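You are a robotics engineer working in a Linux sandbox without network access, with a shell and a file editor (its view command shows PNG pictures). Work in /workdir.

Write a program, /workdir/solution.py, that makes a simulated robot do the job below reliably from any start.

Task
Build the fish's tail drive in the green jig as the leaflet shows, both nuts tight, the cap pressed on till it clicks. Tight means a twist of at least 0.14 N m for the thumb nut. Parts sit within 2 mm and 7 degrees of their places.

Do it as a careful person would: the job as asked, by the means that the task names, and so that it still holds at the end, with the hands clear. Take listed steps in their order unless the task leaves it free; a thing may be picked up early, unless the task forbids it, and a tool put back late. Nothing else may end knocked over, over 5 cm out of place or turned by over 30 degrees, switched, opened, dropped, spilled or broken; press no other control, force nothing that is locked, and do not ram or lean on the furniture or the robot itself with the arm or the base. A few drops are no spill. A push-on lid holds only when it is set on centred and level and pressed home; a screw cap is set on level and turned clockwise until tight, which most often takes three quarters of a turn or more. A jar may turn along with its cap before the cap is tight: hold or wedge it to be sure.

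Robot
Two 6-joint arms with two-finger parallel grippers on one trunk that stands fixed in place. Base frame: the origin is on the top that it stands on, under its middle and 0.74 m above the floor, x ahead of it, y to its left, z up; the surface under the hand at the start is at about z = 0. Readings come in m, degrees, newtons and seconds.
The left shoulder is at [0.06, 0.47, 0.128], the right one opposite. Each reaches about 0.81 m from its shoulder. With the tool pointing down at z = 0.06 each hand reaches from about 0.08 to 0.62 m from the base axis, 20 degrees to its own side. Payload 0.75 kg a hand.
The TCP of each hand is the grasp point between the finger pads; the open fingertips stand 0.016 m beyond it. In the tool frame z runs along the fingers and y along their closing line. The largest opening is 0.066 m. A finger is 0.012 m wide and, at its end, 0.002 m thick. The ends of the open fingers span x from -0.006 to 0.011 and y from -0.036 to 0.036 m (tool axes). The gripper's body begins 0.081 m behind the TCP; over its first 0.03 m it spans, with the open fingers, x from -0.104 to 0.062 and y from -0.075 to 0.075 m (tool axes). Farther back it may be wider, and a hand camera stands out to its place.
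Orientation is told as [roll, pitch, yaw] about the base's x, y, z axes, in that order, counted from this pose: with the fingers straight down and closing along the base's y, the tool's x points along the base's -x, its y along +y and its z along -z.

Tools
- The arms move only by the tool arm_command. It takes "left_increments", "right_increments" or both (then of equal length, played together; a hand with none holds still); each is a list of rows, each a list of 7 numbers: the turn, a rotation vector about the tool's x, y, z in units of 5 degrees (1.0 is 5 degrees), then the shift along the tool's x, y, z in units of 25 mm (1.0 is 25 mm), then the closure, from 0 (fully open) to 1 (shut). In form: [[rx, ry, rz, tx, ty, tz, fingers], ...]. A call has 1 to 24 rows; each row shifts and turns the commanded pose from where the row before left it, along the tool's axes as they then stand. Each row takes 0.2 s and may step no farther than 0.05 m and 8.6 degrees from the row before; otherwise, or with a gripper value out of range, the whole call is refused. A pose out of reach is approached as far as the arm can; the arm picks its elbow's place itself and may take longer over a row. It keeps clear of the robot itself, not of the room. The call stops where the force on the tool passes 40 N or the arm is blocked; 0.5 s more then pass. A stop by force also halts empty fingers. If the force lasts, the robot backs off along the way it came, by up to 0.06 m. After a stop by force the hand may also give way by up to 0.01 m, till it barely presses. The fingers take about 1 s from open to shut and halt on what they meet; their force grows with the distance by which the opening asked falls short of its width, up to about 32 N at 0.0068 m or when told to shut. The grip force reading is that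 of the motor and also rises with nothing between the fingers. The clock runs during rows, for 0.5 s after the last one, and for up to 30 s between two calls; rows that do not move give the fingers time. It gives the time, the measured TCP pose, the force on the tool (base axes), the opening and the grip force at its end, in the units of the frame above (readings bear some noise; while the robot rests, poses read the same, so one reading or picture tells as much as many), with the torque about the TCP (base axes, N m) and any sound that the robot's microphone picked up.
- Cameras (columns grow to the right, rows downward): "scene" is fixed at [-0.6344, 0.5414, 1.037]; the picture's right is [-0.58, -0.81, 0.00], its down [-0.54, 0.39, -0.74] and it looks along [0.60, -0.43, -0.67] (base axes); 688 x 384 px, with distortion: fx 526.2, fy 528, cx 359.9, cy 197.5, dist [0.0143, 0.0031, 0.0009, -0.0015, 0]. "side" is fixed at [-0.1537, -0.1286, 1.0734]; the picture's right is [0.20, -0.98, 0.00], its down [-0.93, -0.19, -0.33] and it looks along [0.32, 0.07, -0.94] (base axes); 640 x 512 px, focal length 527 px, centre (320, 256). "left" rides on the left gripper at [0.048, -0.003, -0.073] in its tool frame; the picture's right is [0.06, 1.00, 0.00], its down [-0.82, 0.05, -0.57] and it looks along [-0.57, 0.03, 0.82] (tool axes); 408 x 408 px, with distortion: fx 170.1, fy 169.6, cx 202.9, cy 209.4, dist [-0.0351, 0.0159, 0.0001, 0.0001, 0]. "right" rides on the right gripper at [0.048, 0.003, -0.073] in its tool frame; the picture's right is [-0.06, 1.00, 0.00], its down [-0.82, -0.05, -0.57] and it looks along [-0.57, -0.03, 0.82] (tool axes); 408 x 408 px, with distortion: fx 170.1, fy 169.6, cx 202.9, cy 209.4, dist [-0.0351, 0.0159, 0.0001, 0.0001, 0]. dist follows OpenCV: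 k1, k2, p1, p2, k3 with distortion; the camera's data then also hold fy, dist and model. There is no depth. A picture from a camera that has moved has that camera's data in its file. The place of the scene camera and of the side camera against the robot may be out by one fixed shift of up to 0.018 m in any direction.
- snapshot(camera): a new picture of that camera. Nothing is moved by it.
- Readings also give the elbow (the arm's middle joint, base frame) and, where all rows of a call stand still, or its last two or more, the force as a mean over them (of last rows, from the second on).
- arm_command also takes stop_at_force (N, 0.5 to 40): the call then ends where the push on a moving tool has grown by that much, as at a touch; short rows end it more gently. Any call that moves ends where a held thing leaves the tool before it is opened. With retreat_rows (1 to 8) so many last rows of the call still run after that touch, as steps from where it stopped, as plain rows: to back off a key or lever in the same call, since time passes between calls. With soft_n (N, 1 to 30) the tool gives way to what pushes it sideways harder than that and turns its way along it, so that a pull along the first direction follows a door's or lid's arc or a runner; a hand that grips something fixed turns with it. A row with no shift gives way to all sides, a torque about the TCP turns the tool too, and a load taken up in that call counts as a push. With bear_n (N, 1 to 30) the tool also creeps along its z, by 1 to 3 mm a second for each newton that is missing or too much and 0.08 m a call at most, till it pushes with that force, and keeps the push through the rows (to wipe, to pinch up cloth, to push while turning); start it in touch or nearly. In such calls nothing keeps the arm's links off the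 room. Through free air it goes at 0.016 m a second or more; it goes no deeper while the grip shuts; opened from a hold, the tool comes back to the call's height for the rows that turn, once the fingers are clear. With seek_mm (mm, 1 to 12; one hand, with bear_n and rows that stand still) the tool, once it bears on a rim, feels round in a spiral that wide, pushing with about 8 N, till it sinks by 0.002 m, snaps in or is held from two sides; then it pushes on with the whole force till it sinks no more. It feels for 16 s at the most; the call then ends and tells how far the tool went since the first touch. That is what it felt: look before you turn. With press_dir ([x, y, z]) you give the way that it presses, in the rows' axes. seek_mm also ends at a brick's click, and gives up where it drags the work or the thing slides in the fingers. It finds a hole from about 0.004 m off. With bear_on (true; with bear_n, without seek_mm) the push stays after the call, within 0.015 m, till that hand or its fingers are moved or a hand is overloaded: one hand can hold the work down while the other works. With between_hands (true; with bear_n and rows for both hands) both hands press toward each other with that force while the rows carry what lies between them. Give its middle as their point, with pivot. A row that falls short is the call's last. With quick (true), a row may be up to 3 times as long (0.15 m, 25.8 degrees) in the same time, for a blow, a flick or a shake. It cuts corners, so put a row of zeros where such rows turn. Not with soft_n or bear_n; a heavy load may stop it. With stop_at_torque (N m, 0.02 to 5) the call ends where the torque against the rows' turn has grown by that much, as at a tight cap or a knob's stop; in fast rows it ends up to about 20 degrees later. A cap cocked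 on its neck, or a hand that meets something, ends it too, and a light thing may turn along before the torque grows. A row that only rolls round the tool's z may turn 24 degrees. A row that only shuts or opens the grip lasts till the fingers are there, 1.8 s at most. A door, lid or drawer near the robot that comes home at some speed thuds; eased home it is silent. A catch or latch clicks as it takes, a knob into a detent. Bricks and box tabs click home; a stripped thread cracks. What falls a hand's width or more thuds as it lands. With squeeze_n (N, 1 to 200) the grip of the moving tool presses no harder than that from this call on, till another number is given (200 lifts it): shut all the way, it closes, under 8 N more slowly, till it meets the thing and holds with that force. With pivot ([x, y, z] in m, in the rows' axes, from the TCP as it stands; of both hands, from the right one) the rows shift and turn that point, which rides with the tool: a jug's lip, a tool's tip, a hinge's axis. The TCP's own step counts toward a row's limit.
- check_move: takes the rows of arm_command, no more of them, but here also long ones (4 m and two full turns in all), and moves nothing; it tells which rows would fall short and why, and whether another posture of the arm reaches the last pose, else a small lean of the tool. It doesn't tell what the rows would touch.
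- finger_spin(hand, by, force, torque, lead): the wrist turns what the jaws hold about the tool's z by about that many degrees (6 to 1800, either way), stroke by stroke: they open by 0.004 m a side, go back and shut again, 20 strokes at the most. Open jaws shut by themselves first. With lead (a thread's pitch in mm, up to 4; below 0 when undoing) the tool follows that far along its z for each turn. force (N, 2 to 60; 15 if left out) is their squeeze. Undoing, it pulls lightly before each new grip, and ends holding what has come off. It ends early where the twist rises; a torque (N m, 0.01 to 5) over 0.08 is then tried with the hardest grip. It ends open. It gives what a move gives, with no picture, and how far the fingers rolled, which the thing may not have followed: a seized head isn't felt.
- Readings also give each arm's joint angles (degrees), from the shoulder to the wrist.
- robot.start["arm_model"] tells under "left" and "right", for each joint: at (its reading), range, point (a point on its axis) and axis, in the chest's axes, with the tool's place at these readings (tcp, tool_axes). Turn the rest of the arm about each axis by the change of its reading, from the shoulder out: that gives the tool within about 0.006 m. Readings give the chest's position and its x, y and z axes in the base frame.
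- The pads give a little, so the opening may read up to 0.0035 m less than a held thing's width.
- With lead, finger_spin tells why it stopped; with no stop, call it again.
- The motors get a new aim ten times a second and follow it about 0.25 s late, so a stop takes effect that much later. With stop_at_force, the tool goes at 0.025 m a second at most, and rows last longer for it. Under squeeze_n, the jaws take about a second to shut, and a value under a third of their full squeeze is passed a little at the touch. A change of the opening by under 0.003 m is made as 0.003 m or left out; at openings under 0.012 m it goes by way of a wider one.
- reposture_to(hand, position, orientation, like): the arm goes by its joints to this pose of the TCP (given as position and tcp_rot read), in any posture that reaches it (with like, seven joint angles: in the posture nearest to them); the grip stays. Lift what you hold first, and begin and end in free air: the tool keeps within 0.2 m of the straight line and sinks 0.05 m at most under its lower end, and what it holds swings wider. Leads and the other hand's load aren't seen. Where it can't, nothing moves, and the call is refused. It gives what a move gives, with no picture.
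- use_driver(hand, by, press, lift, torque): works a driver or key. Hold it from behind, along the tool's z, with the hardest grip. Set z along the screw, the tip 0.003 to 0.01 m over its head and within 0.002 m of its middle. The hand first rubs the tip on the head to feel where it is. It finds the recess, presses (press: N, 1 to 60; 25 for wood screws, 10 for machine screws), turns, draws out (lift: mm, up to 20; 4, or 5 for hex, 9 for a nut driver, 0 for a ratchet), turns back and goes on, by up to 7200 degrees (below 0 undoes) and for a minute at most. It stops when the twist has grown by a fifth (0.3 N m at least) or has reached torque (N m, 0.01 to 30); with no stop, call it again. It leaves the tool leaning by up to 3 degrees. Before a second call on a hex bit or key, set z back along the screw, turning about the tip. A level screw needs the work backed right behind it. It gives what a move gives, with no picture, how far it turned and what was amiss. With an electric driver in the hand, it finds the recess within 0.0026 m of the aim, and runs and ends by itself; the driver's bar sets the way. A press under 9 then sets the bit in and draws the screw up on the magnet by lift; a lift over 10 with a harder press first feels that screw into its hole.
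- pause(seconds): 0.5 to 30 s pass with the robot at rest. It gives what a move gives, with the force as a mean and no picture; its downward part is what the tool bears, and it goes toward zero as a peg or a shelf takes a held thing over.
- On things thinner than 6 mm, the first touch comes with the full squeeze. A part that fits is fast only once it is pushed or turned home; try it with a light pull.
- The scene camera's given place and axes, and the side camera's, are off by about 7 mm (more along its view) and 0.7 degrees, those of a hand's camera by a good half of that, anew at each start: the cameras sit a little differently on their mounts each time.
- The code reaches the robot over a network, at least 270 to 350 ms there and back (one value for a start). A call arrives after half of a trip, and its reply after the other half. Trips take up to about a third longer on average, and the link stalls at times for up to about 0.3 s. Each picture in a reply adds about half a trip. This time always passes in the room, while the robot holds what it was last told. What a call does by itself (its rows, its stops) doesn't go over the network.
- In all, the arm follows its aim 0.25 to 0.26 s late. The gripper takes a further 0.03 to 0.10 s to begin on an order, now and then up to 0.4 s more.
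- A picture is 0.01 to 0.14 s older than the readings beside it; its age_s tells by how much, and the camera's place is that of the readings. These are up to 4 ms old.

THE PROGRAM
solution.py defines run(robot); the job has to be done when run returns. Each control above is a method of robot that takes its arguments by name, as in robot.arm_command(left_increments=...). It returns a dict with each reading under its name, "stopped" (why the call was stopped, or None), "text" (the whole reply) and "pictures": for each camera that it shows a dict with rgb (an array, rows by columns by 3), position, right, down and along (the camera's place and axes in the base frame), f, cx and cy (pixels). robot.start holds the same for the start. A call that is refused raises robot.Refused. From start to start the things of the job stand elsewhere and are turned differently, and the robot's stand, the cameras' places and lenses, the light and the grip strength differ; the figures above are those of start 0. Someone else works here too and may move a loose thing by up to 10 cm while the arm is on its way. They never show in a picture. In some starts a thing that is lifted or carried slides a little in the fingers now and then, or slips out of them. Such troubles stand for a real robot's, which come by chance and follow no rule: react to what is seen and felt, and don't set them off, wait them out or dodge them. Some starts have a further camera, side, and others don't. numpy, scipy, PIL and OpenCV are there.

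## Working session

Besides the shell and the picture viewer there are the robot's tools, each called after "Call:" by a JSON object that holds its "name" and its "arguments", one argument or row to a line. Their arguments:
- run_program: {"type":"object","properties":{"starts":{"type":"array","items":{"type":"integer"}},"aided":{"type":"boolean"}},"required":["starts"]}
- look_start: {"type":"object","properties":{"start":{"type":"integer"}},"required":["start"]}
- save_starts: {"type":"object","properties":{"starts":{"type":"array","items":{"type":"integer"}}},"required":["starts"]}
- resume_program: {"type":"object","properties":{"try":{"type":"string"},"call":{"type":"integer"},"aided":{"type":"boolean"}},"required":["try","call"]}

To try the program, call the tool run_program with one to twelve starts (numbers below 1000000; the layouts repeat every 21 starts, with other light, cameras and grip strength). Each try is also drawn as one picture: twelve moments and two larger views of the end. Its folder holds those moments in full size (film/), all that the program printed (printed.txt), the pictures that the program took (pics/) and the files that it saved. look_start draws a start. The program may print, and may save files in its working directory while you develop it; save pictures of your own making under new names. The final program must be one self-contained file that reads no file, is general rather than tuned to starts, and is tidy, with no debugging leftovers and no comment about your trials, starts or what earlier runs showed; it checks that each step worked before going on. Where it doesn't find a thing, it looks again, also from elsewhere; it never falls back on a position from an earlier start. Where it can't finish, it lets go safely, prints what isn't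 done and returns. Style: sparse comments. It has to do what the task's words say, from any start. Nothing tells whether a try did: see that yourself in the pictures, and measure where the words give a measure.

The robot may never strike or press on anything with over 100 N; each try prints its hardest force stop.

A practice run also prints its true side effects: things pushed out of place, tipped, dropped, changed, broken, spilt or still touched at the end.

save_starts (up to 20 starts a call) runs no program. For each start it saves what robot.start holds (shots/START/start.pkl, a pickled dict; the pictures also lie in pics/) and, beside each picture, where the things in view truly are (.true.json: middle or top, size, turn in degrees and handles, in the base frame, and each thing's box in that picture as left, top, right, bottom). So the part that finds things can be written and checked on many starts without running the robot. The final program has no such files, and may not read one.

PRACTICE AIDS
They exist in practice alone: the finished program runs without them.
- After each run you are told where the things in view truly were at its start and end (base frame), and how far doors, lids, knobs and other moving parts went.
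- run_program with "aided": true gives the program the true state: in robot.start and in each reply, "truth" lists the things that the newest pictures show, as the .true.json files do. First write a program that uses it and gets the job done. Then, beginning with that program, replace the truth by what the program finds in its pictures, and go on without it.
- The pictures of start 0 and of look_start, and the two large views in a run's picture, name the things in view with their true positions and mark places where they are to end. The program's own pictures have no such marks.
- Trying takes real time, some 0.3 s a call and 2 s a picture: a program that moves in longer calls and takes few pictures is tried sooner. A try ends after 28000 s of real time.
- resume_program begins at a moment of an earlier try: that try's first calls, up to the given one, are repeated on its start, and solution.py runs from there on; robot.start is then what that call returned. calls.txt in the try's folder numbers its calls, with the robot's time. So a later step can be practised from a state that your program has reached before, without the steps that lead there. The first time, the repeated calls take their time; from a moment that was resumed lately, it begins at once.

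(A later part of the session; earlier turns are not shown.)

```bash
cd /workdir; cat src/i_space.py src/j_survey.py src/k_find.py src/l_plan.py
```

```text
# ---------------------------------------------------------------- free space

FLOOR = 0.068
# Rails, hand camera, rear bracket and wrist, as corners in the tool frame.
HAND = [(-32, -77, -112, 32, 77, -79), (25, -15, -100, 63, 15, -62), (-106, -28, -170, -20, 28, -92),
        (-35, -35, -230, 35, 35, -110)]
FINGER = [(-4.5, 0, 8, 10, 5, 16), (-8, 0, -2, 12, 9.5, 8), (-13, 0, -16, 15, 16, -2), (-21, 0, -38, 19, 26, -16),
          (-26, 4, -84, 28, 26, -38)]


def box_distance(points, low, high):
    outside = np.maximum(np.maximum(low[:, None] - points, points - high[:, None]), 0)
    return np.sqrt((outside ** 2).sum(2).min()) if len(points) else 1.0


def line_distance(points, a, b):
    along = np.clip((points - a) @ (b - a) / ((b - a) @ (b - a)), 0, 1)
    return np.sqrt(((points - a - along[:, None] * (b - a)) ** 2).sum(1).min())


class Space:
    """Clearance of one arm, with its jaws at some gap and what they hold, from a cloud of obstacles."""

    def __init__(self, arm, clouds, gap, load=None):
        self.arm, self.load = arm, load
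        other = arm.rig.other(arm)
        T, _, joints = other.chain.links(other.q)
        limbs = [np.linspace(a, b, 12) for a, b in zip(joints[1:], [*joints[2:], T[:3, 3]])]
        self.limbs = np.concatenate(limbs)
        self.points = np.concatenate(clouds)
        off_base = np.linalg.norm(self.points[:, :2] - arm.chain.base[:2], axis=1) > 0.08
        self.tall = self.points[(self.points[:, 2] > 0.08) & off_base]
        fingers = np.array(FINGER) * MM + np.array([0, 1, 0, 0, 1, 0]) * gap / 2
        boxes = np.concatenate([np.array(HAND) * MM, fingers, fingers[:, [0, 4, 2, 3, 1, 5]] * [1, -1, 1, 1, -1, 1]])
        self.low, self.high = boxes[:, :3], boxes[:, 3:]

    def alone(self):
        """The same with empty jaws, once the other arm is out of the way."""
        self.limbs, self.load = self.limbs[:1], None
        return self

    def clearance(self, q):
        T, _, joints = self.arm.chain.links(q + self.arm.errors[:6])
        local = apply(inv(T), self.points)
        near = local[(np.abs(local[:, :2]) < 0.16).all(1) & (local[:, 2] < 0.06)]
        gaps = [box_distance(near, self.low, self.high),
                box_distance(apply(inv(T), self.limbs), self.low, self.high) - 0.11,
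                line_distance(self.tall, joints[1], joints[2]) - 0.055,
                line_distance(self.tall, joints[2], joints[4]) - 0.035]
        if self.load:
            mesh, grip = self.load
            gaps.append(box_distance(apply(inv(grip), local), mesh.low[None], mesh.high[None]))
        return min(gaps)

    def lowest(self, T):
        ends = [apply(T, [[0, 0.04, TIP], [0, -0.04, TIP]])]
        if self.load:
            ends.append(apply(T @ self.load[1], self.load[0].points))
        return np.concatenate(ends)[:, 2].min()

    def passable(self, q0, q1, margin, floor):
        count = int(np.abs((q1 - q0) * [0.5, 0.5, 0.4, 0.2, 0.2, 0.12]).sum() / 0.015) + 1
        parts = (np.arange(count) + 1) / count
        return all(self.clearance(q) > margin and self.lowest(self.arm.true(q)) > floor
                   for q in (q0 + (q1 - q0) * part for part in parts[np.argsort(parts * 7.3 % 1)]))

    def route(self, q0, q1, margin=0.02):
        """Joint readings that lead from q0 to q1 round the obstacles, or None."""
        margin = min(margin, 0.85 * self.clearance(q0), 0.85 * self.clearance(q1))
        floor = min(FLOOR, *(self.lowest(self.arm.true(q)) for q in (q0, q1))) - 0.006
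        if self.passable(q0, q1, margin, floor):
            return [q1]
        weight = np.array([0.5, 0.4, 0.3, 0.2, 0.2, 0.06])
        random = np.random.default_rng(0)
        trees = [([q0], [-1]), ([q1], [-1])]
        for attempt in range(700):
            q = self.waypoint(q0, q1, random, min(1.0, 0.25 + attempt / 150))
            if q is None or self.clearance(q) < margin:
                continue
            joined = []
            for nodes, parents in trees:
                order = np.argsort([norm((q - node) * weight) for node in nodes])
                parent = next((k for k in order[:3] if self.passable(nodes[k], q, margin, floor)), None)
                if parent is not None:
                    nodes.append(q)
                    parents.append(parent)
                    joined.append(len(nodes) - 1)
            if len(joined) == 2:
                halves = []
                for (nodes, parents), k in zip(trees, joined):
                    halves.append([])
                    while k >= 0:
                        halves[-1].append(nodes[k])
                        k = parents[k]
                return self.shortened(halves[0][::-1] + halves[1][1:], margin, floor)
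        return None

    def waypoint(self, q0, q1, random, stray):
        part = random.choice([0.0, 1.0, random.random(), random.random()])
        q = q0 + (q1 - q0) * part
        q[5] += random.normal() * stray
        T = self.arm.true(q)
        place = T[:3, 3] + np.r_[random.normal(size=2) * 0.1 * stray, random.random() * 0.25 * stray ** 0.5]
        q = self.arm.joints(pointing_down(place, heading(T)), q)
        return q if q is not None and place[2] < 0.32 and q[2] > 0.2 and q[4] > 0.3 else None

    def shortened(self, path, margin, floor):
        kept = [0]
        while kept[-1] < len(path) - 1:
            kept.append(next(k for k in range(len(path) - 1, kept[-1], -1)
                             if k == kept[-1] + 1 or self.passable(path[kept[-1]], path[k], margin, floor)))
        return [path[k] for k in kept[1:]]

    def above(self, T):
        """That pose, lifted to the height for travel."""
        options = [shift(z=max(FLOOR - self.lowest(T), 0) + rise) @ T for rise in np.arange(0, 0.1, 0.01)]
        readings = [self.arm.joints(option) for option in options]
        gaps = np.array([-1 if q is None else min(self.clearance(q), 0.022) for q in readings])
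        return options[np.argmax(gaps > gaps.max() - 0.002)]

    def rise(self):
        arm = self.arm
        over = self.above(arm.tool)
        if over[2, 3] > arm.tool[2, 3] + 0.008:
            arm.straight(over)
        arm.sync()

    def go(self, goal, speed=0.15):
        """Up, across and down to a pose."""
        arm = self.arm
        over = self.above(goal)
        q1 = arm.joints(over)
        if q1 is None:
            raise Trouble(f'out of the {arm.hand} arm\'s reach')
        self.rise()
        path = self.route(arm.q, q1)
        if path is None:
            raise Trouble(f'no way for the {arm.hand} arm')
        for q in path:
            arm.follow([q], speed)
        if over[2, 3] > goal[2, 3] + MM:
            arm.straight(goal)


# ---------------------------------------------------------------- survey

# Places and headings, for the left arm, from which its half of the table is looked at.
STATIONS = [(0.22, 0.39, -90), (0.31, 0.30, -20), (0.22, 0.24, -90), (0.09, 0.22, -175), (0.20, 0.10, -110),
            (0.28, 0.12, 20)]
HIGH = 0.24


def kind(name):
    return name.split()[0]


class Table:
    """Knows where things are, and moves the arms among them."""

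    def __init__(self, robot):
        self.rig = Rig(robot)
        self.arms = self.rig.arms
        self.things = {'post': np.eye(4), **{f'foot {arm.hand}': shift(*arm.chain.base[:2]) for arm in self.arms}}
        self.views, self.calibration = [], None

    def side(self, arm):
        return np.sign(arm.chain.base[1])

    def space(self, arm, gap=None, without=()):
        clouds = [apply(T, MESH[kind(name)].cloud) for name, T in self.things.items()
                  if name not in without and not (arm.load and arm.load[0] == name)]
        load = arm.load and (MESH[kind(arm.load[0])], arm.load[1])
        return Space(arm, clouds, arm.gap if gap is None else gap, load)

    def park(self, arm):
        home = pointing_down(arm.chain.base + [0.2, 0, 0.13], 0)
        if norm(arm.tool[:3, 3] - home[:3, 3]) > 0.03:
            self.space(arm).go(home, 0.2)

    def use(self, arm):
        self.park(self.rig.other(arm))
        return arm

    def tour(self, arm, stations):
        views = []
        for x, y, yaw in stations:
            goal = pointing_down((x, self.side(arm) * y, HIGH), self.side(arm) * yaw * DEG)
            self.space(arm).go(goal, 0.2)
            views.append(look(arm))
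        self.views += views
        return views

    def find_jig(self, view):
        mesh, best = MESH['jig'], None
        for spots, area in blobs(view, 'green', 0.01):
            if 0.005 < area < 0.025 and norm(spots.mean(0)) < 0.36:
                long = np.linalg.eigh(np.cov(spots.T))[1][:, 1]
                guess = flat(*spots.mean(0), 0, np.arctan2(long[1], long[0]))
                sighting = self.sight_jig(view, search(view, mesh, guess, 0.03, 60 * DEG)[0][1], doubt(15, 15, 3, 3))
                if sighting and (not best or sighting.share() > best.share()):
                    best = sighting
        return best

    def sight_jig(self, view, T, sigma):
        body = Body(MESH['jig'], T)
        if visible(view, body) < 0.45:
            return None
        sighting = Sighting(view, [body], tool=sigma, coarse=coarse_scales(view, body), scales=(3, 2, 1))
        return sighting if sighting.share() > 0.5 else None

    def calibrate_by(self, view):
        """Adds a view of the empty jig to the calibration."""
        known = self.calibration
        sigma = known and known.tool_doubt(view.arm, view.q)
        if known and norm(sigma[3:]) < 1.5 * DEG:
            sighting = self.sight_jig(register(view), known.jig, 3 * sigma)
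        else:
            sighting = self.find_jig(register(view))
        if sighting:
            jig = sighting.bodies[0].pose
            self.calibration = known = known or Calibration(self.arms, jig)
            known.add(sighting, jig @ flat(0, 0, 0, np.pi * (abs(wrap(yaw_of(jig) - yaw_of(known.jig))) > np.pi / 2)))
            known.solve()
            self.things['jig'] = known.jig
        return sighting

    def survey(self):
        for arm in self.arms:
            arm.sync()
            out = arm.tool[:2, 3] - arm.chain.base[:2]
            place = arm.chain.base[:2] + out * min(1, 0.45 / norm(out))
            self.space(arm).go(pointing_down((*place, HIGH), heading(arm.tool)))
        for arm in self.arms[::-1]:
            views = self.tour(self.use(arm), STATIONS)
            calibrate_camera(arm, views[:4])
            arm.table = table_tone([register(view) for view in views])
            for view in views[::-1]:
                self.calibrate_by(view)

    def circle_jig(self, arm):
        """Close looks at the jig with the wrist turned many ways."""
        jig = self.things['jig'][:3, 3]
        toward = np.arctan2(*(jig - arm.chain.base)[1::-1])
        for angle, z in ((-140, 0.15), (-70, 0.11), (0, 0.14), (70, 0.11), (140, 0.15)):
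            yaw = toward + angle * DEG
            goal = pointing_down(jig + spin(yaw) @ [0.01, 0, z], yaw)
            q, space = arm.joints(goal), self.space(arm)
            if q is not None and space.clearance(q) > 0.025:
                space.go(goal)
                self.views.append(look(arm))
                self.calibrate_by(self.views[-1])


# ---------------------------------------------------------------- finding things

CELL = 0.008
GRID = np.stack(np.meshgrid(np.arange(-0.45, 0.75, CELL), np.arange(-0.7, 0.7, CELL)), -1)
# Paint, height and area (mm) of its patch, the turn that leaves the part alike, and the least score; big ones first.
SIGNS = dict(chassis=('grey', 6, 8000, 360, 0.47), bridge=('grey', 16, 4000, 360, 0.42),
             arm=('white', 7, 1600, 180, 0.55), middle=('blue', 5, 800, 0, 0.42), crown=('white', 5, 620, 0, 0.58),
             sector=('red', 8, 520, 360, 0.45), motor=('red', 9, 90, 360, 0.28), cap=('blue', 8, 210, 0, 0.5),
             nut=('brass', 10, 400, 0, 0.24))
SUPPORTS = dict(bridge='rest', fin='stand')
LOOSE = ['fin', 'chassis', 'bridge', 'arm', 'middle', 'crown', 'sector', 'motor', 'cap', 'nut 1', 'nut 2']


def printed_paper(view):
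    light = tones(view.rgb)[..., 2]
    ink = smooth(np.abs(light - smooth(light, 2)) * view.free, 6)
    return paint_map(view, 'white') * np.minimum(ink / 0.025, 1)


def level_share(views, image_of, z):
    """For each cell of a level, the mean of what the views show there."""
    points = np.dstack([GRID, np.full(GRID.shape[:2], z)])
    found, seen = 0, 0.25
    for view in views:
        local = apply(inv(view.pose), points)
        lookup = np.where(local[..., 2:] > 0.03, view.project(local), -9).clip(-9, 9999).astype(np.float32)
        weight = np.minimum(1, 0.4 / np.linalg.norm(local, axis=2)) ** 3
        found += weight * cv2.remap(smooth(image_of(view), 1.5) * view.free, lookup, None, cv2.INTER_LINEAR)
        seen += weight * cv2.remap(view.free, lookup, None, cv2.INTER_LINEAR)
    return found / seen


def best_stand(layers):
    """Score and pose at which points, given as (map, points) for some levels, gather the most."""
    best = (-9.0, None)
    for yaw in np.arange(0, np.pi, 3 * DEG):
        total = 0
        for image, points in layers:
            cells = np.round(points @ spin(yaw)[:2, :2].T / CELL).astype(int)
            n = np.abs(cells).max()
            kernel = np.zeros((2 * n + 1, 2 * n + 1), np.float32)
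            np.add.at(kernel, (cells[:, 1] + n, cells[:, 0] + n), 1 / len(points))
            total = total + cv2.filter2D(image.astype(np.float32), -1, kernel, borderType=cv2.BORDER_CONSTANT)
        _, score, _, (u, v) = cv2.minMaxLoc(total)
        best = max(best, (score, flat(*GRID[v, u], 0, yaw)), key=lambda t: t[0])
    return best


def find_leaflet(views):
    def rows(y):
        return np.array([(x, k * y) for x in np.linspace(-0.2, 0.2, 21) for k in (-1, 1)])

    def bare(view):
        return paint_map(view, 'table')

    layers = [((level_share(views, printed_paper, z) - 2 * level_share(views, bare, z)) / 5, rows(0.096 - 0.362 * z))
              for z in (0.01, 0.05, 0.1, 0.16, 0.22)]
    return best_stand(layers + [(level_share(views, bare, 0), rows(0.106))])


def find_fin(views):
    layers = [(level_share(views, lambda view: paint_map(view, 'orange'), z + 0.012) / 6,
               np.c_[np.linspace(-1, 1, 15) * (0.027 + 0.42 * z), np.zeros(15)]) for z in np.arange(0.04, 0.15, 0.02)]
    score, T = best_stand(layers)
    return score, shift(z=0.012) @ T


def masked(view, bodies):
    """The view without the places where these bodies, each a (mesh, pose), show."""
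    quads = np.concatenate([apply(inv(view.pose) @ T, mesh.faces) for mesh, T in bodies])
    clear = (raster(view, quads, (0, 0, view.w, view.h), 1)[0] == 0).astype(np.float32)
    view = copy.copy(view)
    view.free = view.free * cv2.erode(clear, np.ones((3, 3), np.uint8))
    return view


def candidates(views, name):
    """Places on the table where that part seems to lie, as (score, pose), the likeliest first."""
    paint, height, usual, sweep, least = SIGNS[name]
    mesh, seeds = MESH[name], []
    size = norm(mesh.high[:2] - mesh.low[:2])
    for view in views:
        for spots, area in blobs(view, paint, height * MM):
            spot = spots.mean(0)
            if 0.25 < area / (usual * MM * MM) < 3.5 and -0.2 < spot[0] < 0.65 and abs(spot[1]) < 0.7:
                seeds.append((norm(np.r_[spot, 0] - view.pose[:3, 3]), spot, view))
    found = []
    for _, spot, view in sorted(seeds, key=lambda seed: seed[0]):
        if all(norm(T[:2, 3] - spot) > 0.012 + size / 4 or score < least for score, T in found):
            guess = flat(*spot, 0.012 * (name in SUPPORTS), 0)
            score, T = search(view, mesh, guess, 0.008 + size / 3, sweep * DEG)[0]
            if score > 0.9 * least:
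                found.append(confirm(views, name, T))
    return sorted((place for place in found if place[0] > least), key=lambda t: -t[0])


def confirm(views, name, T):
    """Mean score and pose of a part in the views that show that place best."""
    mesh, sweep = MESH[name], min(SIGNS[name][3], 24) * DEG
    weights = [max(visible(view, Body(mesh, T)) - 0.4, 0) * (0.3 / norm(view.pose[:3, 3] - T[:3, 3])) ** 3
               for view in views]
    votes = [(weights[k], *search(views[k], mesh, T, 0.012, sweep)[0])
             for k in np.argsort(weights)[::-1][:4] if weights[k] > 0.05]
    if not votes:
        return 0.0, T
    score = sum(weight * score for weight, score, _ in votes) / (sum(vote[0] for vote in votes) + 0.05)
    return score, max(votes, key=lambda vote: vote[0] * vote[1] ** 3)[2]


class Finder(Table):
    """Finds the leaflet and the parts."""

    def cleared(self, views, name):
        """The views without the other things that are known."""
        bodies = [(MESH[kind(other)], T) for other, T in self.things.items() if other not in (name, SUPPORTS.get(name))]
        return [masked(register(view), bodies) for view in views]

    def find(self, name, views):
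        views = self.cleared(views, name)
        if name == 'leaflet':
            found = [place for place in [find_leaflet(views)] if place[0] > 0.6]
        elif name == 'fin':
            found = [place for place in [find_fin(views)] if place[0] > 0.25]
        else:
            found = candidates(views, kind(name))
        twins = [T for other, T in self.things.items() if other != name and kind(other) == kind(name)]
        for _, T in found:
            if all(norm(T[:2, 3] - twin[:2, 3]) > 0.018 for twin in twins):
                self.note(name, T)
                return True
        return False

    def note(self, name, T):
        self.things[name] = T
        if name in SUPPORTS and T[2, 3] > 0.006:
            self.things[SUPPORTS[name]] = flat(*T[:2, 3], 0, yaw_of(T))

    def take_stock(self):
        self.survey()
        for name in ('leaflet', 'fin'):
            self.find(name, self.views)
        for arm in self.arms:
            self.circle_jig(self.use(arm))
        for name in LOOSE:
            self.find(name, self.views)


# ---------------------------------------------------------------- grasps

PAD = 3.4 * MM


class Part:
    """How a part is held and where it goes, in mm and degrees.

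    seat: x, y, z, turn in the chassis; tips: x, z of the fingertips in the part; entry: height over the seat at which
    it begins to slide on; over: how far something else reaches past that; ends: half its length, if it has to enter
    at both ends; alike: the turn that leaves it the same; jaws: how far they may be turned from across the chassis.
    """

    def __init__(self, seat, tips, width, entry, over=0, ends=0, alike=360, flats=True, jaws=90, teeth=0, pad=PAD):
        self.seat = flat(*np.array(seat[:3]) * MM, seat[3] * DEG)
        self.tips = np.array([tips[0], 0, tips[1]]) * MM
        self.width, self.entry, self.over, self.ends = np.array([width, entry, over, ends]) * MM
        self.alike, self.flats, self.jaws, self.teeth, self.pad = alike * DEG, flats, jaws * DEG, teeth, pad

    def hold(self, yaw, lean):
        """The tool's pose in the part."""
        tips = self.tips + 5 * MM * abs(np.sin(lean)) * UP
        return pose(spin(yaw) @ DOWN @ turn([0, lean, 0]), tips) @ shift(-self.pad, 0, -TIP)


PARTS = {
    'chassis': Part((0, 0, 0, 0), (0, 2), 52, 5.5, ends=75),
    'crown': Part((-12.5, 0, 4, 0), (0, 5.8), 10.5, 12.2, alike=15, flats=False, jaws=35, teeth=28),
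    'motor': Part((-40.9, 0, 4, 0), (-4.9, 3), 20, 7.7, ends=15),
    'middle': Part((7.5, 0, 11.7, 0), (0, 5.8), 10.5, 12, alike=15, flats=False, jaws=35, teeth=32),
    'sector': Part((34.5, 0, 19.3, 0), (0, 7), 12.6, 9.4, flats=False),
    'bridge': Part((0, 0, 28.9, 0), (0, 0), 24, 18, over=6, ends=71),
    'nut 1': Part((-71.1, 0, 40.8, 0), (0, 5), 21, 6.1, alike=15, flats=False, pad=0),
    'nut 2': Part((71.1, 0, 40.8, 0), (0, 5), 21, 6.1, alike=15, flats=False, pad=0),
    'arm': Part((34.5, 0, 37, 90), (0, 1.5), 16, 6.7, over=9, alike=180),
    'cap': Part((34.5, 0, 47, 0), (0, 4), 14, 6, alike=15, flats=False),
    'fin': Part((34.5, 0, 45.5, 90), (0, 88), 3, 14, ends=37, alike=180),
}


def strain(space, T):
    """How awkward that pose is for the arm; infinite where it will not do."""
    chain = space.arm.chain
    wrist = chain.wrist(T)
    slack, out = chain.span - norm(wrist), norm(wrist[:2])
    q = space.arm.joints(T) if slack > 0.012 and out > 0.155 else None
    higher = None if q is None else space.arm.joints(shift(z=0.05) @ T, q)
    if higher is None or abs(q[5]) > 160 * DEG or chain.span - norm(wrist + 0.07 * UP) < 0.009:
        return np.inf
    clearance = min(space.clearance(q), space.clearance(higher), space.clearance((q + higher) / 2))
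    if clearance < 0.003:
        return np.inf
    return (3 * max(1 - clearance / 0.02, 0) ** 2 + 3 * max(1 - slack / 0.07, 0) ** 2 + 3 * max(1 - (out - 0.155) / 0.04, 0)
            + 0.05 * q[5] ** 2 + 0.5 * out)


class Planner(Finder):
    """Chooses the arm and the grasp for each part."""

    def __init__(self, robot):
        super().__init__(robot)
        self.built, self.spoilt = {}, []

    def nest(self, jig):
        """The chassis's place in the jig, with its motor end on the left of someone who reads the leaflet."""
        ahead = self.things['leaflet'][:3, 3] - jig[:3, 3] if 'leaflet' in self.things else np.array([1.0, 0, 0])
        return jig @ flat(0, 0, 0.01, np.pi * (jig[:3, 0] @ np.cross(UP, ahead) > 0))

    def seat(self, name):
        return (self.things['chassis'] if self.built else self.nest(self.things['jig'])) @ PARTS[name].seat

    def work_space(self, arm, name):
        return self.space(arm, PARTS[name].width + 0.012, ['jig', name, *self.built]).alone()

    def seating(self, space, name, hold):
        """Strain and turn of the easiest way to set a part, held so, on its seat."""
        part, seat, options = PARTS[name], self.seat(name), [(np.inf, 0.0)]
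        for yaw in np.arange(0, 359 * DEG, part.alike):
            T = seat @ flat(0, 0, 0, yaw) @ hold
            if abs(wrap(heading(T) - yaw_of(seat), np.pi)) <= part.jaws + 1e-6:
                options.append((strain(space, T), yaw))
        return min(options)

    def opening(self, name):
        return min(max(PARTS[name].width + 0.02, 0.03), OPEN)

    def grasps(self, arm, name, lean):
        part, T = PARTS[name], self.things[name]
        here = self.space(arm, self.opening(name), [name, SUPPORTS.get(name)]).alone()
        there, seating = self.work_space(arm, name), None
        for yaw in np.arange(0, 359, 180 if part.flats else 15) * DEG:
            hold = part.hold(yaw, lean)
            tried = sum(other is arm and norm(untwist(inv(bad) @ T @ hold) * [9, 9, 9, 1, 1, 1]) < 0.15
                        for other, bad in self.spoilt)
            cost = strain(here, T @ hold) + 2 * tried + (lean / (20 * DEG)) ** 2
            if cost < np.inf:
                if seating is None or part.alike > 90 * DEG:
                    seating = self.seating(there, name, hold)[0]
                yield cost + seating, arm, yaw, lean

    def plan(self, name):
        """Cost, arm, turn and lean of the best grasp."""
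        options = [(np.inf, None, 0.0, 0.0)]
        for lean in np.array([0, 8, 16, 24, 32]) * DEG:
            if min(option[0] for option in options) > 0.5 + (lean / (20 * DEG)) ** 2:
                options += [grasp for arm in self.arms for way in {lean, -lean} for grasp in self.grasps(arm, name, way)]
        return min(options, key=lambda option: option[0])
```

```bash
cd /workdir; cat src/m_build.py src/n_fasten.py
```

```text
# ---------------------------------------------------------------- picking and placing

SWINGING = ('sector', 'arm', 'cap', 'fin')


def level(T):
    return flat(*T[:3, 3], yaw_of(T))


def carried(frame, sigma):
    """Covariance, in a body's frame, of twists that have this spread in another frame."""
    R, p = frame[:3, :3], frame[:3, 3]
    M = np.block([[R, np.cross(p, R.T).T], [np.zeros((3, 3)), R]])
    return M @ np.diag(np.square(sigma)) @ M.T


def in_hand(name, grip, slide):
    """A held part, free to slide along the pads by about so many mm and to swing between them."""
    part, swing = PARTS[name], 0.5 if name == 'fin' else 2.0
    sigma = np.r_[np.array([slide, 0.2, 0.7 * slide]) * MM, np.array([0.4, swing * slide, 0.4]) * DEG]
    spread = carried(inv(grip) @ shift(part.pad, 0, TIP - 0.004), sigma)
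    spread[5, 5] += (0 if part.flats else 3 * DEG) ** 2
    return Body(MESH[kind(name)], grip, spread, True)


def phased(sighting, name):
    """Tries the first body with its teeth turned by parts of their pitch."""
    if PARTS[name].teeth:
        step = np.eye(len(sighting.x))[sighting.slots[0] + 5] * 2 * np.pi / PARTS[name].teeth / 5
        window = sighting.shot.frame(sighting.x)
        if window:
            sighting.x = max((sighting.x + k * step for k in range(-2, 3)),
                             key=lambda x: sighting.shot.match(x, 1, window).gain())
            sighting.refine((1,))
    return sighting


class Picker(Planner):
    """Picks parts up."""

    def sight_loose(self, arm, name, reach):
        """Looks at a part that lies near its noted place, and notes it anew."""
        view, mesh, T = look(arm), MESH[kind(name)], self.things[name]
        guesses = [T]
        if reach:
            sweep = 36 * DEG * (PARTS[name].alike > 90 * DEG)
            score, T = search(self.cleared([view], name)[0], mesh, T, reach, sweep)[0]
            if name == 'fin':
                T = self.things[name]
            elif score < 0.8 * SIGNS[kind(name)][4]:
                return None
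            guesses = [T, T @ flat(0, 0, 0, np.pi)] if name in ('chassis', 'bridge') else [T]
        sightings = []
        for T in guesses:
            bodies = [Body(mesh, T, doubt(8 if name == 'fin' else 3, 0.7, 0.3, 8))]
            if name in SUPPORTS and T[2, 3] > 0.006:
                bodies.append(Body(MESH[SUPPORTS[name]], flat(*T[:2, 3], 0, yaw_of(T)), doubt(6, 0.7, 0.3, 6)))
            sightings.append(phased(Sighting(view, bodies, len(bodies), doubt(0.1, 0.1, 0.2, 0.1),
                                             coarse_scales(view, bodies[0]) if reach else ()), name))
        window = sightings[0].shot.frame(sightings[0].x)
        if window is None:
            return None
        best = max(sightings, key=lambda sighting: sighting.shot.match(sighting.x, 1, window).gain())
        if best.share() < 0.2:
            return None
        self.note(name, level(best.seen()))
        return best

    def hunt(self, arm, name):
        """Looks for a part from above its last place, then all over the table."""
        last = self.things.pop(name, None)
        if last is not None:
            views = []
            for yaw in (0, 120, -120):
                goal = self.lookout(arm, last[:2, 3], yaw * DEG)
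                if goal is not None:
                    self.space(self.use(arm)).go(goal)
                    views.append(look(arm))
                if len(views) > 1 and self.find(name, views):
                    return
        views = [view for arm in self.arms for view in self.tour(self.use(arm), STATIONS)]
        if not self.find(name, views):
            raise Trouble(f'the {name} is nowhere to be seen')

    def lookout(self, arm, spot, angle):
        """A clear pose from which the hand looks down on a spot, turned by about that angle from facing outward."""
        out, space = spot - arm.chain.base[:2], self.space(arm).alone()
        for z in (0.17, 0.21, HIGH):
            for back in (0, 0.04, 0.08):
                place = arm.chain.base[:2] + out * np.clip(norm(out) - back, 0.2, 0.47) / norm(out)
                goal = pointing_down((*place, z), np.arctan2(out[1], out[0]) + angle)
                q = arm.joints(goal)
                if q is not None and space.clearance(q) > 0.025:
                    return goal
        return None

    def approach(self, name):
        """Brings a hand over the part; gives the arm and its pose for the grasp."""
        part, arm = PARTS[name], self.arms[0]
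        over = shift(z=max(MESH[kind(name)].high[2] * (name != 'fin'), 0.136 * (name == 'fin')) - part.tips[2] + 0.012)
        for _ in range(5):
            if name not in self.things:
                self.hunt(arm, name)
            before = self.things[name]
            cost, arm, yaw, lean = self.plan(name)
            if arm is None:
                raise Trouble(f'no hand can take the {name} where it lies')
            goal = self.grasp = before @ part.hold(yaw, lean)
            self.use(arm).sync()
            arm.set_gap(self.opening(name))
            self.space(arm).go(over @ goal)
            if not self.sight_loose(arm, name, 0.014):
                self.hunt(arm, name)
                continue
            T = self.things[name]
            turned = wrap(yaw_of(T) - yaw_of(before))
            if not part.flats and (part.alike < 90 * DEG or abs(turned) < 20 * DEG):
                return arm, T @ part.hold(yaw - turned, lean)
            if abs(turned) < 20 * DEG:
                return arm, T @ part.hold(yaw, lean)
        raise Trouble(f'the {name} does not show clearly')

    def pick(self, name):
        part = PARTS[name]
        arm, goal = self.approach(name)
        hold = inv(self.things[name]) @ goal
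        arm.straight(shift(z=arm.tool[2, 3] - goal[2, 3]) @ goal)
        for _ in range(3):
            arm.through([shift(z=0.008) @ goal, goal])
            before = self.things[name]
            if not self.sight_loose(arm, name, 0):
                raise Trouble(f'the {name} is not between the fingers')
            if not part.flats:
                hold = flat(0, 0, 0, yaw_of(before) - yaw_of(self.things[name])) @ hold
            goal = self.things[name] @ hold
            miss = arm.miss(goal)
            if norm(miss[:3]) < 1.6 * MM and abs(miss[5]) < 2 * DEG:
                break
        grip = inv(arm.tool) @ self.things[name]
        grip = pose(inv(hold)[:3, :3], grip[:3, 3])
        grip[1, 3] -= apply(grip, part.tips)[1]
        arm.set_gap(0)
        arm.send([arm.aim_q] * 3)
        arm.load = name, grip
        if not self.holds(arm):
            arm.load = None
            arm.set_gap(self.opening(name))
            raise Trouble(f'the fingers did not close on the {name}')
        arm.straight(shift(z=0.025) @ arm.tool, 0.04)
        sighting = phased(Sighting(look(arm), [in_hand(name, grip, 1.0)], scales=(3, 2, 1)), name)
        slid = self.slid(sighting)
        arm.load = name, sighting.placed(0) if slid is None else slid
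        return arm

    def slid(self, sighting):
        """The held part's pose if it has clearly slid or swung out of the one that was fitted, or else None."""
        view, name, grip = sighting.view, sighting.view.arm.load[0], sighting.placed(0)
        backdrop = [Body(body.members, sighting.seen(k)) for k, body in enumerate(sighting.bodies) if k]
        pivot, tool = shift(PARTS[name].pad, 0, TIP - 0.004), doubt(0.1, 0.1, 0.05, 0.05)
        trials = [Sighting(view, [in_hand(name, grip, 0.3)] + backdrop, 1, tool, scales=(1,))]
        for x, z, pitch in ((0, 0, 0), (0, 0, 12), (0, 0, -12), (0, 0, 24), (0, 0, -24), (4, 0, 0), (-4, 0, 0), (0, 4, 0)):
            guess = pivot @ pose(turn([0, pitch * DEG, 0]), (x * MM, 0, z * MM)) @ inv(pivot) @ grip
            trials.append(Sighting(view, [in_hand(name, guess, 3.0)] + backdrop, 1, tool, scales=(3, 2)))
        window = trials[0].shot.frame(trials[0].x, 3)
        if window is None:
            return None
        best = max(trials[1:], key=lambda trial: trial.shot.match(trial.x, 1, window).gain())
        best.refine((1,))
        phased(best, name)
        change = untwist(inv(pivot) @ best.placed(0) @ inv(grip) @ pivot)
        far = norm(change[:3]) > 1.5 * MM or abs(change[4]) > 3 * DEG
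        return best.placed(0) if far and 1 - best.share() < 0.8 * (1 - trials[0].share()) else None

    def holds(self, arm):
        return bool(arm.load) and max(PARTS[arm.load[0]].width - 4.5 * MM, 1.2 * MM) < arm.gap < PARTS[arm.load[0]].width + 1.5 * MM


class Builder(Picker):
    """Sets parts in their places."""

    def works(self):
        """What is built so far: the chassis with its fixed parts, those that swing, and the jig."""
        bodies = [Body(MESH['jig'], self.things['jig'])]
        chassis = self.things['chassis']
        fixed = [(MESH[kind(name)], T) for name, T in self.built.items() if name not in SWINGING]
        if fixed:
            bodies.insert(0, Body(fixed, chassis, doubt(0.5, 0.3, 0.15, 0.3)))
        if 'sector' in self.built:
            shaft = self.built['sector']
            swinging = [(MESH[name], inv(shaft) @ T) for name, T in self.built.items() if name in SWINGING]
            bodies.insert(1, Body(swinging, chassis @ shaft, doubt(0.6, 0.4, 0.4, 2.5)))
        return bodies

    def sight_works(self, view, first, name):
        """Fits the first body and the works; gives the sighting and the seat of that part as the arm has it now."""
        bodies = [first] + self.works()
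        sighting = Sighting(view, bodies, len(bodies), doubt(1.5, 1.5, 0.4, 0.4), scales=(3, 2, 1))
        if not self.built:
            return sighting, self.nest(sighting.seen(1))
        swing = 0.0
        if 'sector' in self.built and name in SWINGING:
            swing = wrap(yaw_of(sighting.seen(2)) - yaw_of(sighting.seen(1)))
        return sighting, sighting.seen(1) @ PARTS[name].seat @ flat(0, 0, 0, swing)

    def aim(self, arm, yaw):
        """Looks at the held part and the works; gives the pose that the part has to reach."""
        (name, grip), view = arm.load, look(arm)
        sighting, seat = self.sight_works(view, in_hand(name, grip, 0.7), name)
        slid = self.slid(sighting)
        if slid is not None:
            sighting, seat = self.sight_works(view, in_hand(name, slid, 0.7), name)
        arm.load = name, sighting.placed(0)
        return seat @ flat(0, 0, 0, yaw)

    def offset(self, arm, seat):
        """How far the held part is beside its seat, and over it, at the worse end."""
        name, grip = arm.load
        ends = np.array([[1, 0, 0], [-1, 0, 0]]) * PARTS[name].ends
        off = apply(arm.tool @ grip, ends) - apply(seat, ends)
        return np.linalg.norm(off[:, :2], axis=1).max(), off[:, 2].max()

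    def wiggle(self, arm, seat, depth):
        """Turns and shifts the held part to and fro while it is let down by that depth."""
        name, grip = arm.load
        angle = min(1.2 * MM / max(PARTS[name].ends, MM), 3.5 * DEG)
        there = shift(z=self.offset(arm, seat)[1] - depth) @ seat
        there[:2, 3] = (arm.tool @ grip)[:2, 3]
        figure = [(0, 0, 1), (0, 0, -1), (1, 0, 0), (-1, 0, 0), (0, 1, 0), (0, -1, 0), (1, 0, 1), (-1, 0, -1), (0, 0, 0)]
        arm.dither([there @ flat(1.2 * MM * x, 1.2 * MM * y, 0, angle * yaw) @ inv(grip) for x, y, yaw in figure])

    def offer(self, arm, yaw, nudge):
        """Lets the part down into the mouth of its seat; gives the seat if it has entered."""
        part = PARTS[arm.load[0]]
        seat = self.aim(arm, yaw)
        target = shift(*spin(heading(arm.tool)) @ nudge) @ seat
        goal = target @ inv(arm.load[1])
        for _ in range(3):
            arm.straight(shift(z=part.entry + 2.5 * MM) @ goal, 0.03)
            if self.offset(arm, target)[0] < 0.7 * MM:
                break
            arm.straight(shift(z=part.entry + 7 * MM) @ goal)
        arm.straight(shift(z=part.entry - 3.5 * MM) @ goal, 0.02, False)
        for remedy in ['wiggle'] * part.flats + ['seek'] * (not part.ends) + [None]:
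            if part.ends:
                seat = self.aim(arm, yaw)
            if self.offset(arm, seat)[1] < part.entry - 1.8 * MM:
                return seat
            if remedy == 'wiggle':
                self.wiggle(arm, seat, 3.5 * MM)
            elif remedy == 'seek':
                arm.feel(bear_n=3, seek_mm=3)
        return None

    def insert(self, arm):
        name, grip = arm.load
        part = PARTS[name]
        cost, yaw = self.seating(self.work_space(arm, name), name, inv(grip))
        if cost == np.inf:
            raise Trouble(f'the {name} cannot be brought to its seat as it is held')
        over = shift(z=part.entry + part.over + 6 * MM)
        self.space(arm).go(over @ self.seat(name) @ flat(0, 0, 0, yaw) @ inv(grip))
        for x, y in ((0, 0), (1, 0), (-1, 0), (0, 0), (0, 1), (0, -1)):
            seat = self.offer(arm, yaw, np.array([x, y, 0]) * MM)
            if seat is not None:
                goal = shift(z=-1.5 * MM) @ seat @ inv(arm.load[1])
                goal[:2, 3] += (arm.tool @ arm.load[1])[:2, 3] - seat[:2, 3]
                arm.straight(goal, 0.03, False)
                for _ in range(3):
                    seat = self.aim(arm, yaw)
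                    if self.offset(arm, seat)[1] < 1.5 * MM:
                        return
                    self.wiggle(arm, seat, self.offset(arm, seat)[1] + 3 * MM)
                if not part.flats:
                    return
            self.back_off(arm, over @ self.seat(name))
        raise Trouble(f'the {name} does not go into its seat')

    def back_off(self, arm, over):
        arm.straight(shift(z=max(over[2, 3] - (arm.tool @ arm.load[1])[2, 3], 4 * MM)) @ arm.tool, 0.03, False)
        arm.sync()

    def release(self, arm):
        name, grip = arm.load
        self.things[name] = arm.tool @ grip
        arm.load = None
        arm.set_gap(min(max(arm.gap + 0.012, 0.026 * (name == 'fin')), OPEN))
        arm.straight(shift(z=0.035) @ arm.tool, 0.05, False)
        arm.sync()

    def check(self, arm, name, rise=0.0):
        """Looks whether a part that has been let go sits in its seat, and if so notes it as built."""
        part = PARTS[name]
        self.built.pop(name, None)
        expected = shift(z=rise) @ self.seat(name)
        yaw = wrap(yaw_of(self.things[name]) - yaw_of(expected))
        first = Body(MESH[kind(name)], expected @ flat(0, 0, 0, yaw), doubt(0.7, 2, 2, 4))
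        sighting, seat = self.sight_works(look(arm), first, name)
        phased(sighting, name)
        off = inv(shift(z=rise) @ seat) @ sighting.seen(0)
        if sighting.share() < 0.15 or norm(off[:3, 3]) > 2 * MM or tilt_of(off) > 4 * DEG:
            return False
        if name == 'chassis':
            self.things[name] = self.nest(self.things['jig']) @ flat(*off[:2, 3], 0, yaw_of(off))
            self.built[name] = np.eye(4)
        else:
            yaw = yaw_of(sighting.seen(0)) - yaw_of(sighting.seen(1)) - yaw_of(part.seat)
            self.built[name] = shift(z=rise) @ part.seat @ flat(0, 0, 0, yaw * (name not in ('motor', 'bridge')))
            self.things[name] = self.things['chassis'] @ self.built[name]
        return True

    def install(self, name):
        for _ in range(2):
            arm = next((arm for arm in self.arms if arm.load), None)
            try:
                arm = arm or self.pick(name)
                self.insert(arm)
                self.release(arm)
                if self.check(arm, name):
                    return
                raise SystemExit(f'{name} is not seated')
            except Trouble as trouble:
                print(f'{name}: {trouble}')
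                for arm in self.arms:
                    if arm.load and not self.holds(arm):
                        raise SystemExit(f'{name} lost')
        raise Trouble(f'the {name} could not be put in')


# ---------------------------------------------------------------- fastening

THREAD = 6 * MM
CLICK = 1.5 * MM


class Fitter(Builder):
    """Does the whole job."""

    def wrist_pose(self, arm, place, angle):
        """The upright pose at a place with the last joint at that angle, or None."""
        out = place - arm.chain.base
        q = arm.joints(pointing_down(place, np.arctan2(out[1], out[0])))
        return None if q is None else pointing_down(place, heading(arm.true(np.r_[q[:5], arm.chain.clockwise * angle])))

    def wrist_range(self, arm, name):
        """The widest range of the last joint in which the hand turns freely on a nut."""
        place = (self.seat(name) @ PARTS[name].hold(0, 0))[:3, 3]
        space, runs = self.work_space(arm, name), [[]]
        for angle in np.arange(-150, 151, 10) * DEG:
            T = self.wrist_pose(arm, place, angle)
            q = None if T is None else arm.joints(T)
            if q is not None and space.clearance(q) > 0.01:
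                runs[-1].append(angle)
            else:
                runs.append([])
        run = max(runs, key=len) or [0.0]
        return run[0], run[-1]

    def tighten(self, name):
        def ease(arm):
            low, high = self.wrist_range(arm, name)
            return min(high - low, np.pi) - 5 * norm(self.seat(name)[:3, 3] - arm.chain.base)

        part, arm = PARTS[name], max(self.arms, key=ease)
        low, high = self.wrist_range(self.use(arm), name)
        if high - low < 70 * DEG:
            raise Trouble(f'no room to turn {name}')
        arm.sync()
        arm.set_gap(0.031)
        tool = part.hold(0, 0)[:3, 3]
        self.space(arm).go(self.wrist_pose(arm, self.seat(name)[:3, 3] + tool + 0.024 * UP, low))
        turned, drag = 0.0, []
        for stroke in range(24):
            sunk = min(turned / (2 * np.pi) * MM, THREAD)
            if stroke == 0:
                T = self.built.pop(name)
                sighting, seat = self.sight_works(look(arm), Body(MESH['nut'], self.things[name], doubt(0.7, 2, 1, 1)), name)
                self.built[name] = T
            goal = self.wrist_pose(arm, seat[:3, 3] + tool - sunk * UP, low)
            for _ in range(3):
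                arm.through([shift(z=0.004) @ goal, goal], 0.04)
                if norm(arm.miss(goal)[:2]) < 0.8 * MM:
                    break
            arm.set_gap(0)
            arm.send([arm.aim_q] * 2)
            if not part.width - 4.5 * MM < arm.gap < part.width + 1.5 * MM:
                raise Trouble(f'the fingers did not close on {name}')
            arm.send([arm.chain.refine(shift(z=-2 * MM) @ arm.aim, arm.aim_q)])
            start = arm.rolled
            tight = self.stroke(arm, high, drag, turned + high - low < 4.6 * 2 * np.pi)
            turned += arm.rolled - start
            arm.set_gap(0.031)
            if tight:
                arm.straight(shift(z=0.03) @ arm.tool, 0.05, False)
                arm.sync()
                if not self.check(arm, name, -THREAD):
                    raise Trouble(f'{name} is tight but not down')
                return
            if not arm.synced:
                arm.sync()
            arm.roll(low - arm.rolled, 23 * DEG)
        raise Trouble(f'{name} does not get tight')

    def stroke(self, arm, high, drag, brisk):
        """Turns a gripped nut clockwise; tells whether it has got tight."""
        if brisk and arm.roll(high - arm.rolled, 20 * DEG, stop_at_torque=0.12):
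            drag.append(abs(arm.twist))
            return False
        while arm.rolled < high + 12 * DEG:
            twist = abs(arm.twist) - np.median(drag or [0.05])
            if twist > 0.185:
                return True
            if twist < 0.05 and arm.rolled > high - 30 * DEG:
                break
            arm.roll((4 if twist > 0.05 else 12) * DEG, 12 * DEG)
        return False

    def press_cap(self):
        part = PARTS['cap']
        top = self.seat('cap')[:3, 3] + (MESH['cap'].high[2] + TIP) * UP
        options = []
        for arm in self.arms:
            space = self.work_space(arm, 'cap')
            for yaw in np.arange(0, 360, 30) * DEG:
                T = pointing_down(top, yaw) @ shift(-PAD)
                options.append((strain(space, T) + 4 * norm(top - arm.chain.base), arm, T))
        _, arm, goal = min(options, key=lambda option: option[0])
        self.use(arm).sync()
        arm.set_gap(0.03)
        self.space(arm).go(shift(z=0.012) @ goal)
        T = self.built.pop('cap')
        seat = self.sight_works(look(arm), Body(MESH['cap'], self.things['cap'], doubt(0.7, 1, 1, 1)), 'cap')[1]
        self.built['cap'] = T
        goal = shift(*(seat[:3, 3] - self.seat('cap')[:3, 3])) @ goal
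        arm.set_gap(0)
        arm.straight(shift(z=2 * MM) @ goal, 0.03)
        inward = arm.chain.base[:2] - top[:2]
        step = shift(*(1.75 * MM * inward / norm(inward)), -5 * MM)
        self.rig.heard, aims = '', [arm.aim_q]
        try:
            while 'snap' not in self.rig.heard and 'click' not in self.rig.heard and len(aims) < 14:
                aims.append(arm.chain.refine(step @ arm.aim, arm.aim_q))
                arm.send(aims[-1:])
            arm.send(aims[-2::-1])
        finally:
            arm.straight(shift(z=0.02) @ arm.tool, 0.05, False)
            arm.sync()
        arm.set_gap(0.03)
        if not self.rig.heard or not self.check(arm, 'cap', -CLICK):
            raise Trouble('the cap did not click')

    def sort_nuts(self):
        """Gives each stud the nut that is easier to bring."""
        def swap():
            self.things['nut 1'], self.things['nut 2'] = self.things['nut 2'], self.things['nut 1']

        if 'nut 1' in self.things and 'nut 2' in self.things:
            costs = []
            for _ in range(2):
                costs.append(self.plan('nut 1')[0] + self.plan('nut 2')[0])
                swap()
            if costs[1] < costs[0]:
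                swap()

    def build(self):
        self.take_stock()
        for name in ('chassis', 'crown', 'motor', 'middle', 'sector', 'bridge'):
            self.install(name)
        self.sort_nuts()
        for name in ('nut 1', 'nut 2'):
            self.install(name)
            self.tighten(name)
        self.install('arm')
        self.install('cap')
        self.press_cap()
        self.install('fin')
        for arm in self.arms:
            self.park(arm)
```

```bash
cd /workdir; ls runs | tail -12; ls runs/052_start147 | head -30; tail -5 runs/052_start147/trace.txt; cat runs/052_start147/printed.txt | tail; tail -5 runs/052_start147/calls.txt | cut -c1-250; free -m; nproc; df -h /workdir | tail -1; du -sh runs
```

```text
051_start147
051_start148
051_start149
051_start150
051_start151
051_start152
052_start147
052_start148
052_start149
052_start150
052_start151
052_start152
calls.txt
film
film.png
ov_022.jpg
ov_023.jpg
ov_024.jpg
ov_025.jpg
ov_026.jpg
ov_027.jpg
pics
printed.txt
solution.py
state_stock.pkl
trace.txt
[81]    offset [0.96 7.96] xy [0.49 0.77] F [ 0.9 -4.9  0.5]
[83]    offset [1.13 9.95] xy [ 0.31 -0.92] F [  1.8 -10.5   1.7]
[86]  works chassis pic 27 shares [0.53 0.79] tool [ 0.38  0.25  0.27  0.31  0.19 -0.12] first [ 0.07 -0.08  0.07 -0.13  0.1   0.03 -0.36] off [-0.48 -0.11  1.22 -0.31  0.38  0.02]
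[86]    wide 0.53 -> 0.53 [-0.25  0.03  0.54  0.   -0.02  0.01]
[86]    offset [0.5  1.71] xy [-0.12  0.48] F [ 0.6  4.  -3. ]
84 251.5 s arm_command
85 254.6 s arm_command
86 255.0 s snapshot
87 262.1 s arm_command
88 262.4 s snapshot
               total        used        free      shared  buff/cache   available
Mem:            3984         347        3282          13         578        3637
Swap:              0           0           0
2
/dev/vda        252G  3.8G   78G   5% /
2.2G	runs
```

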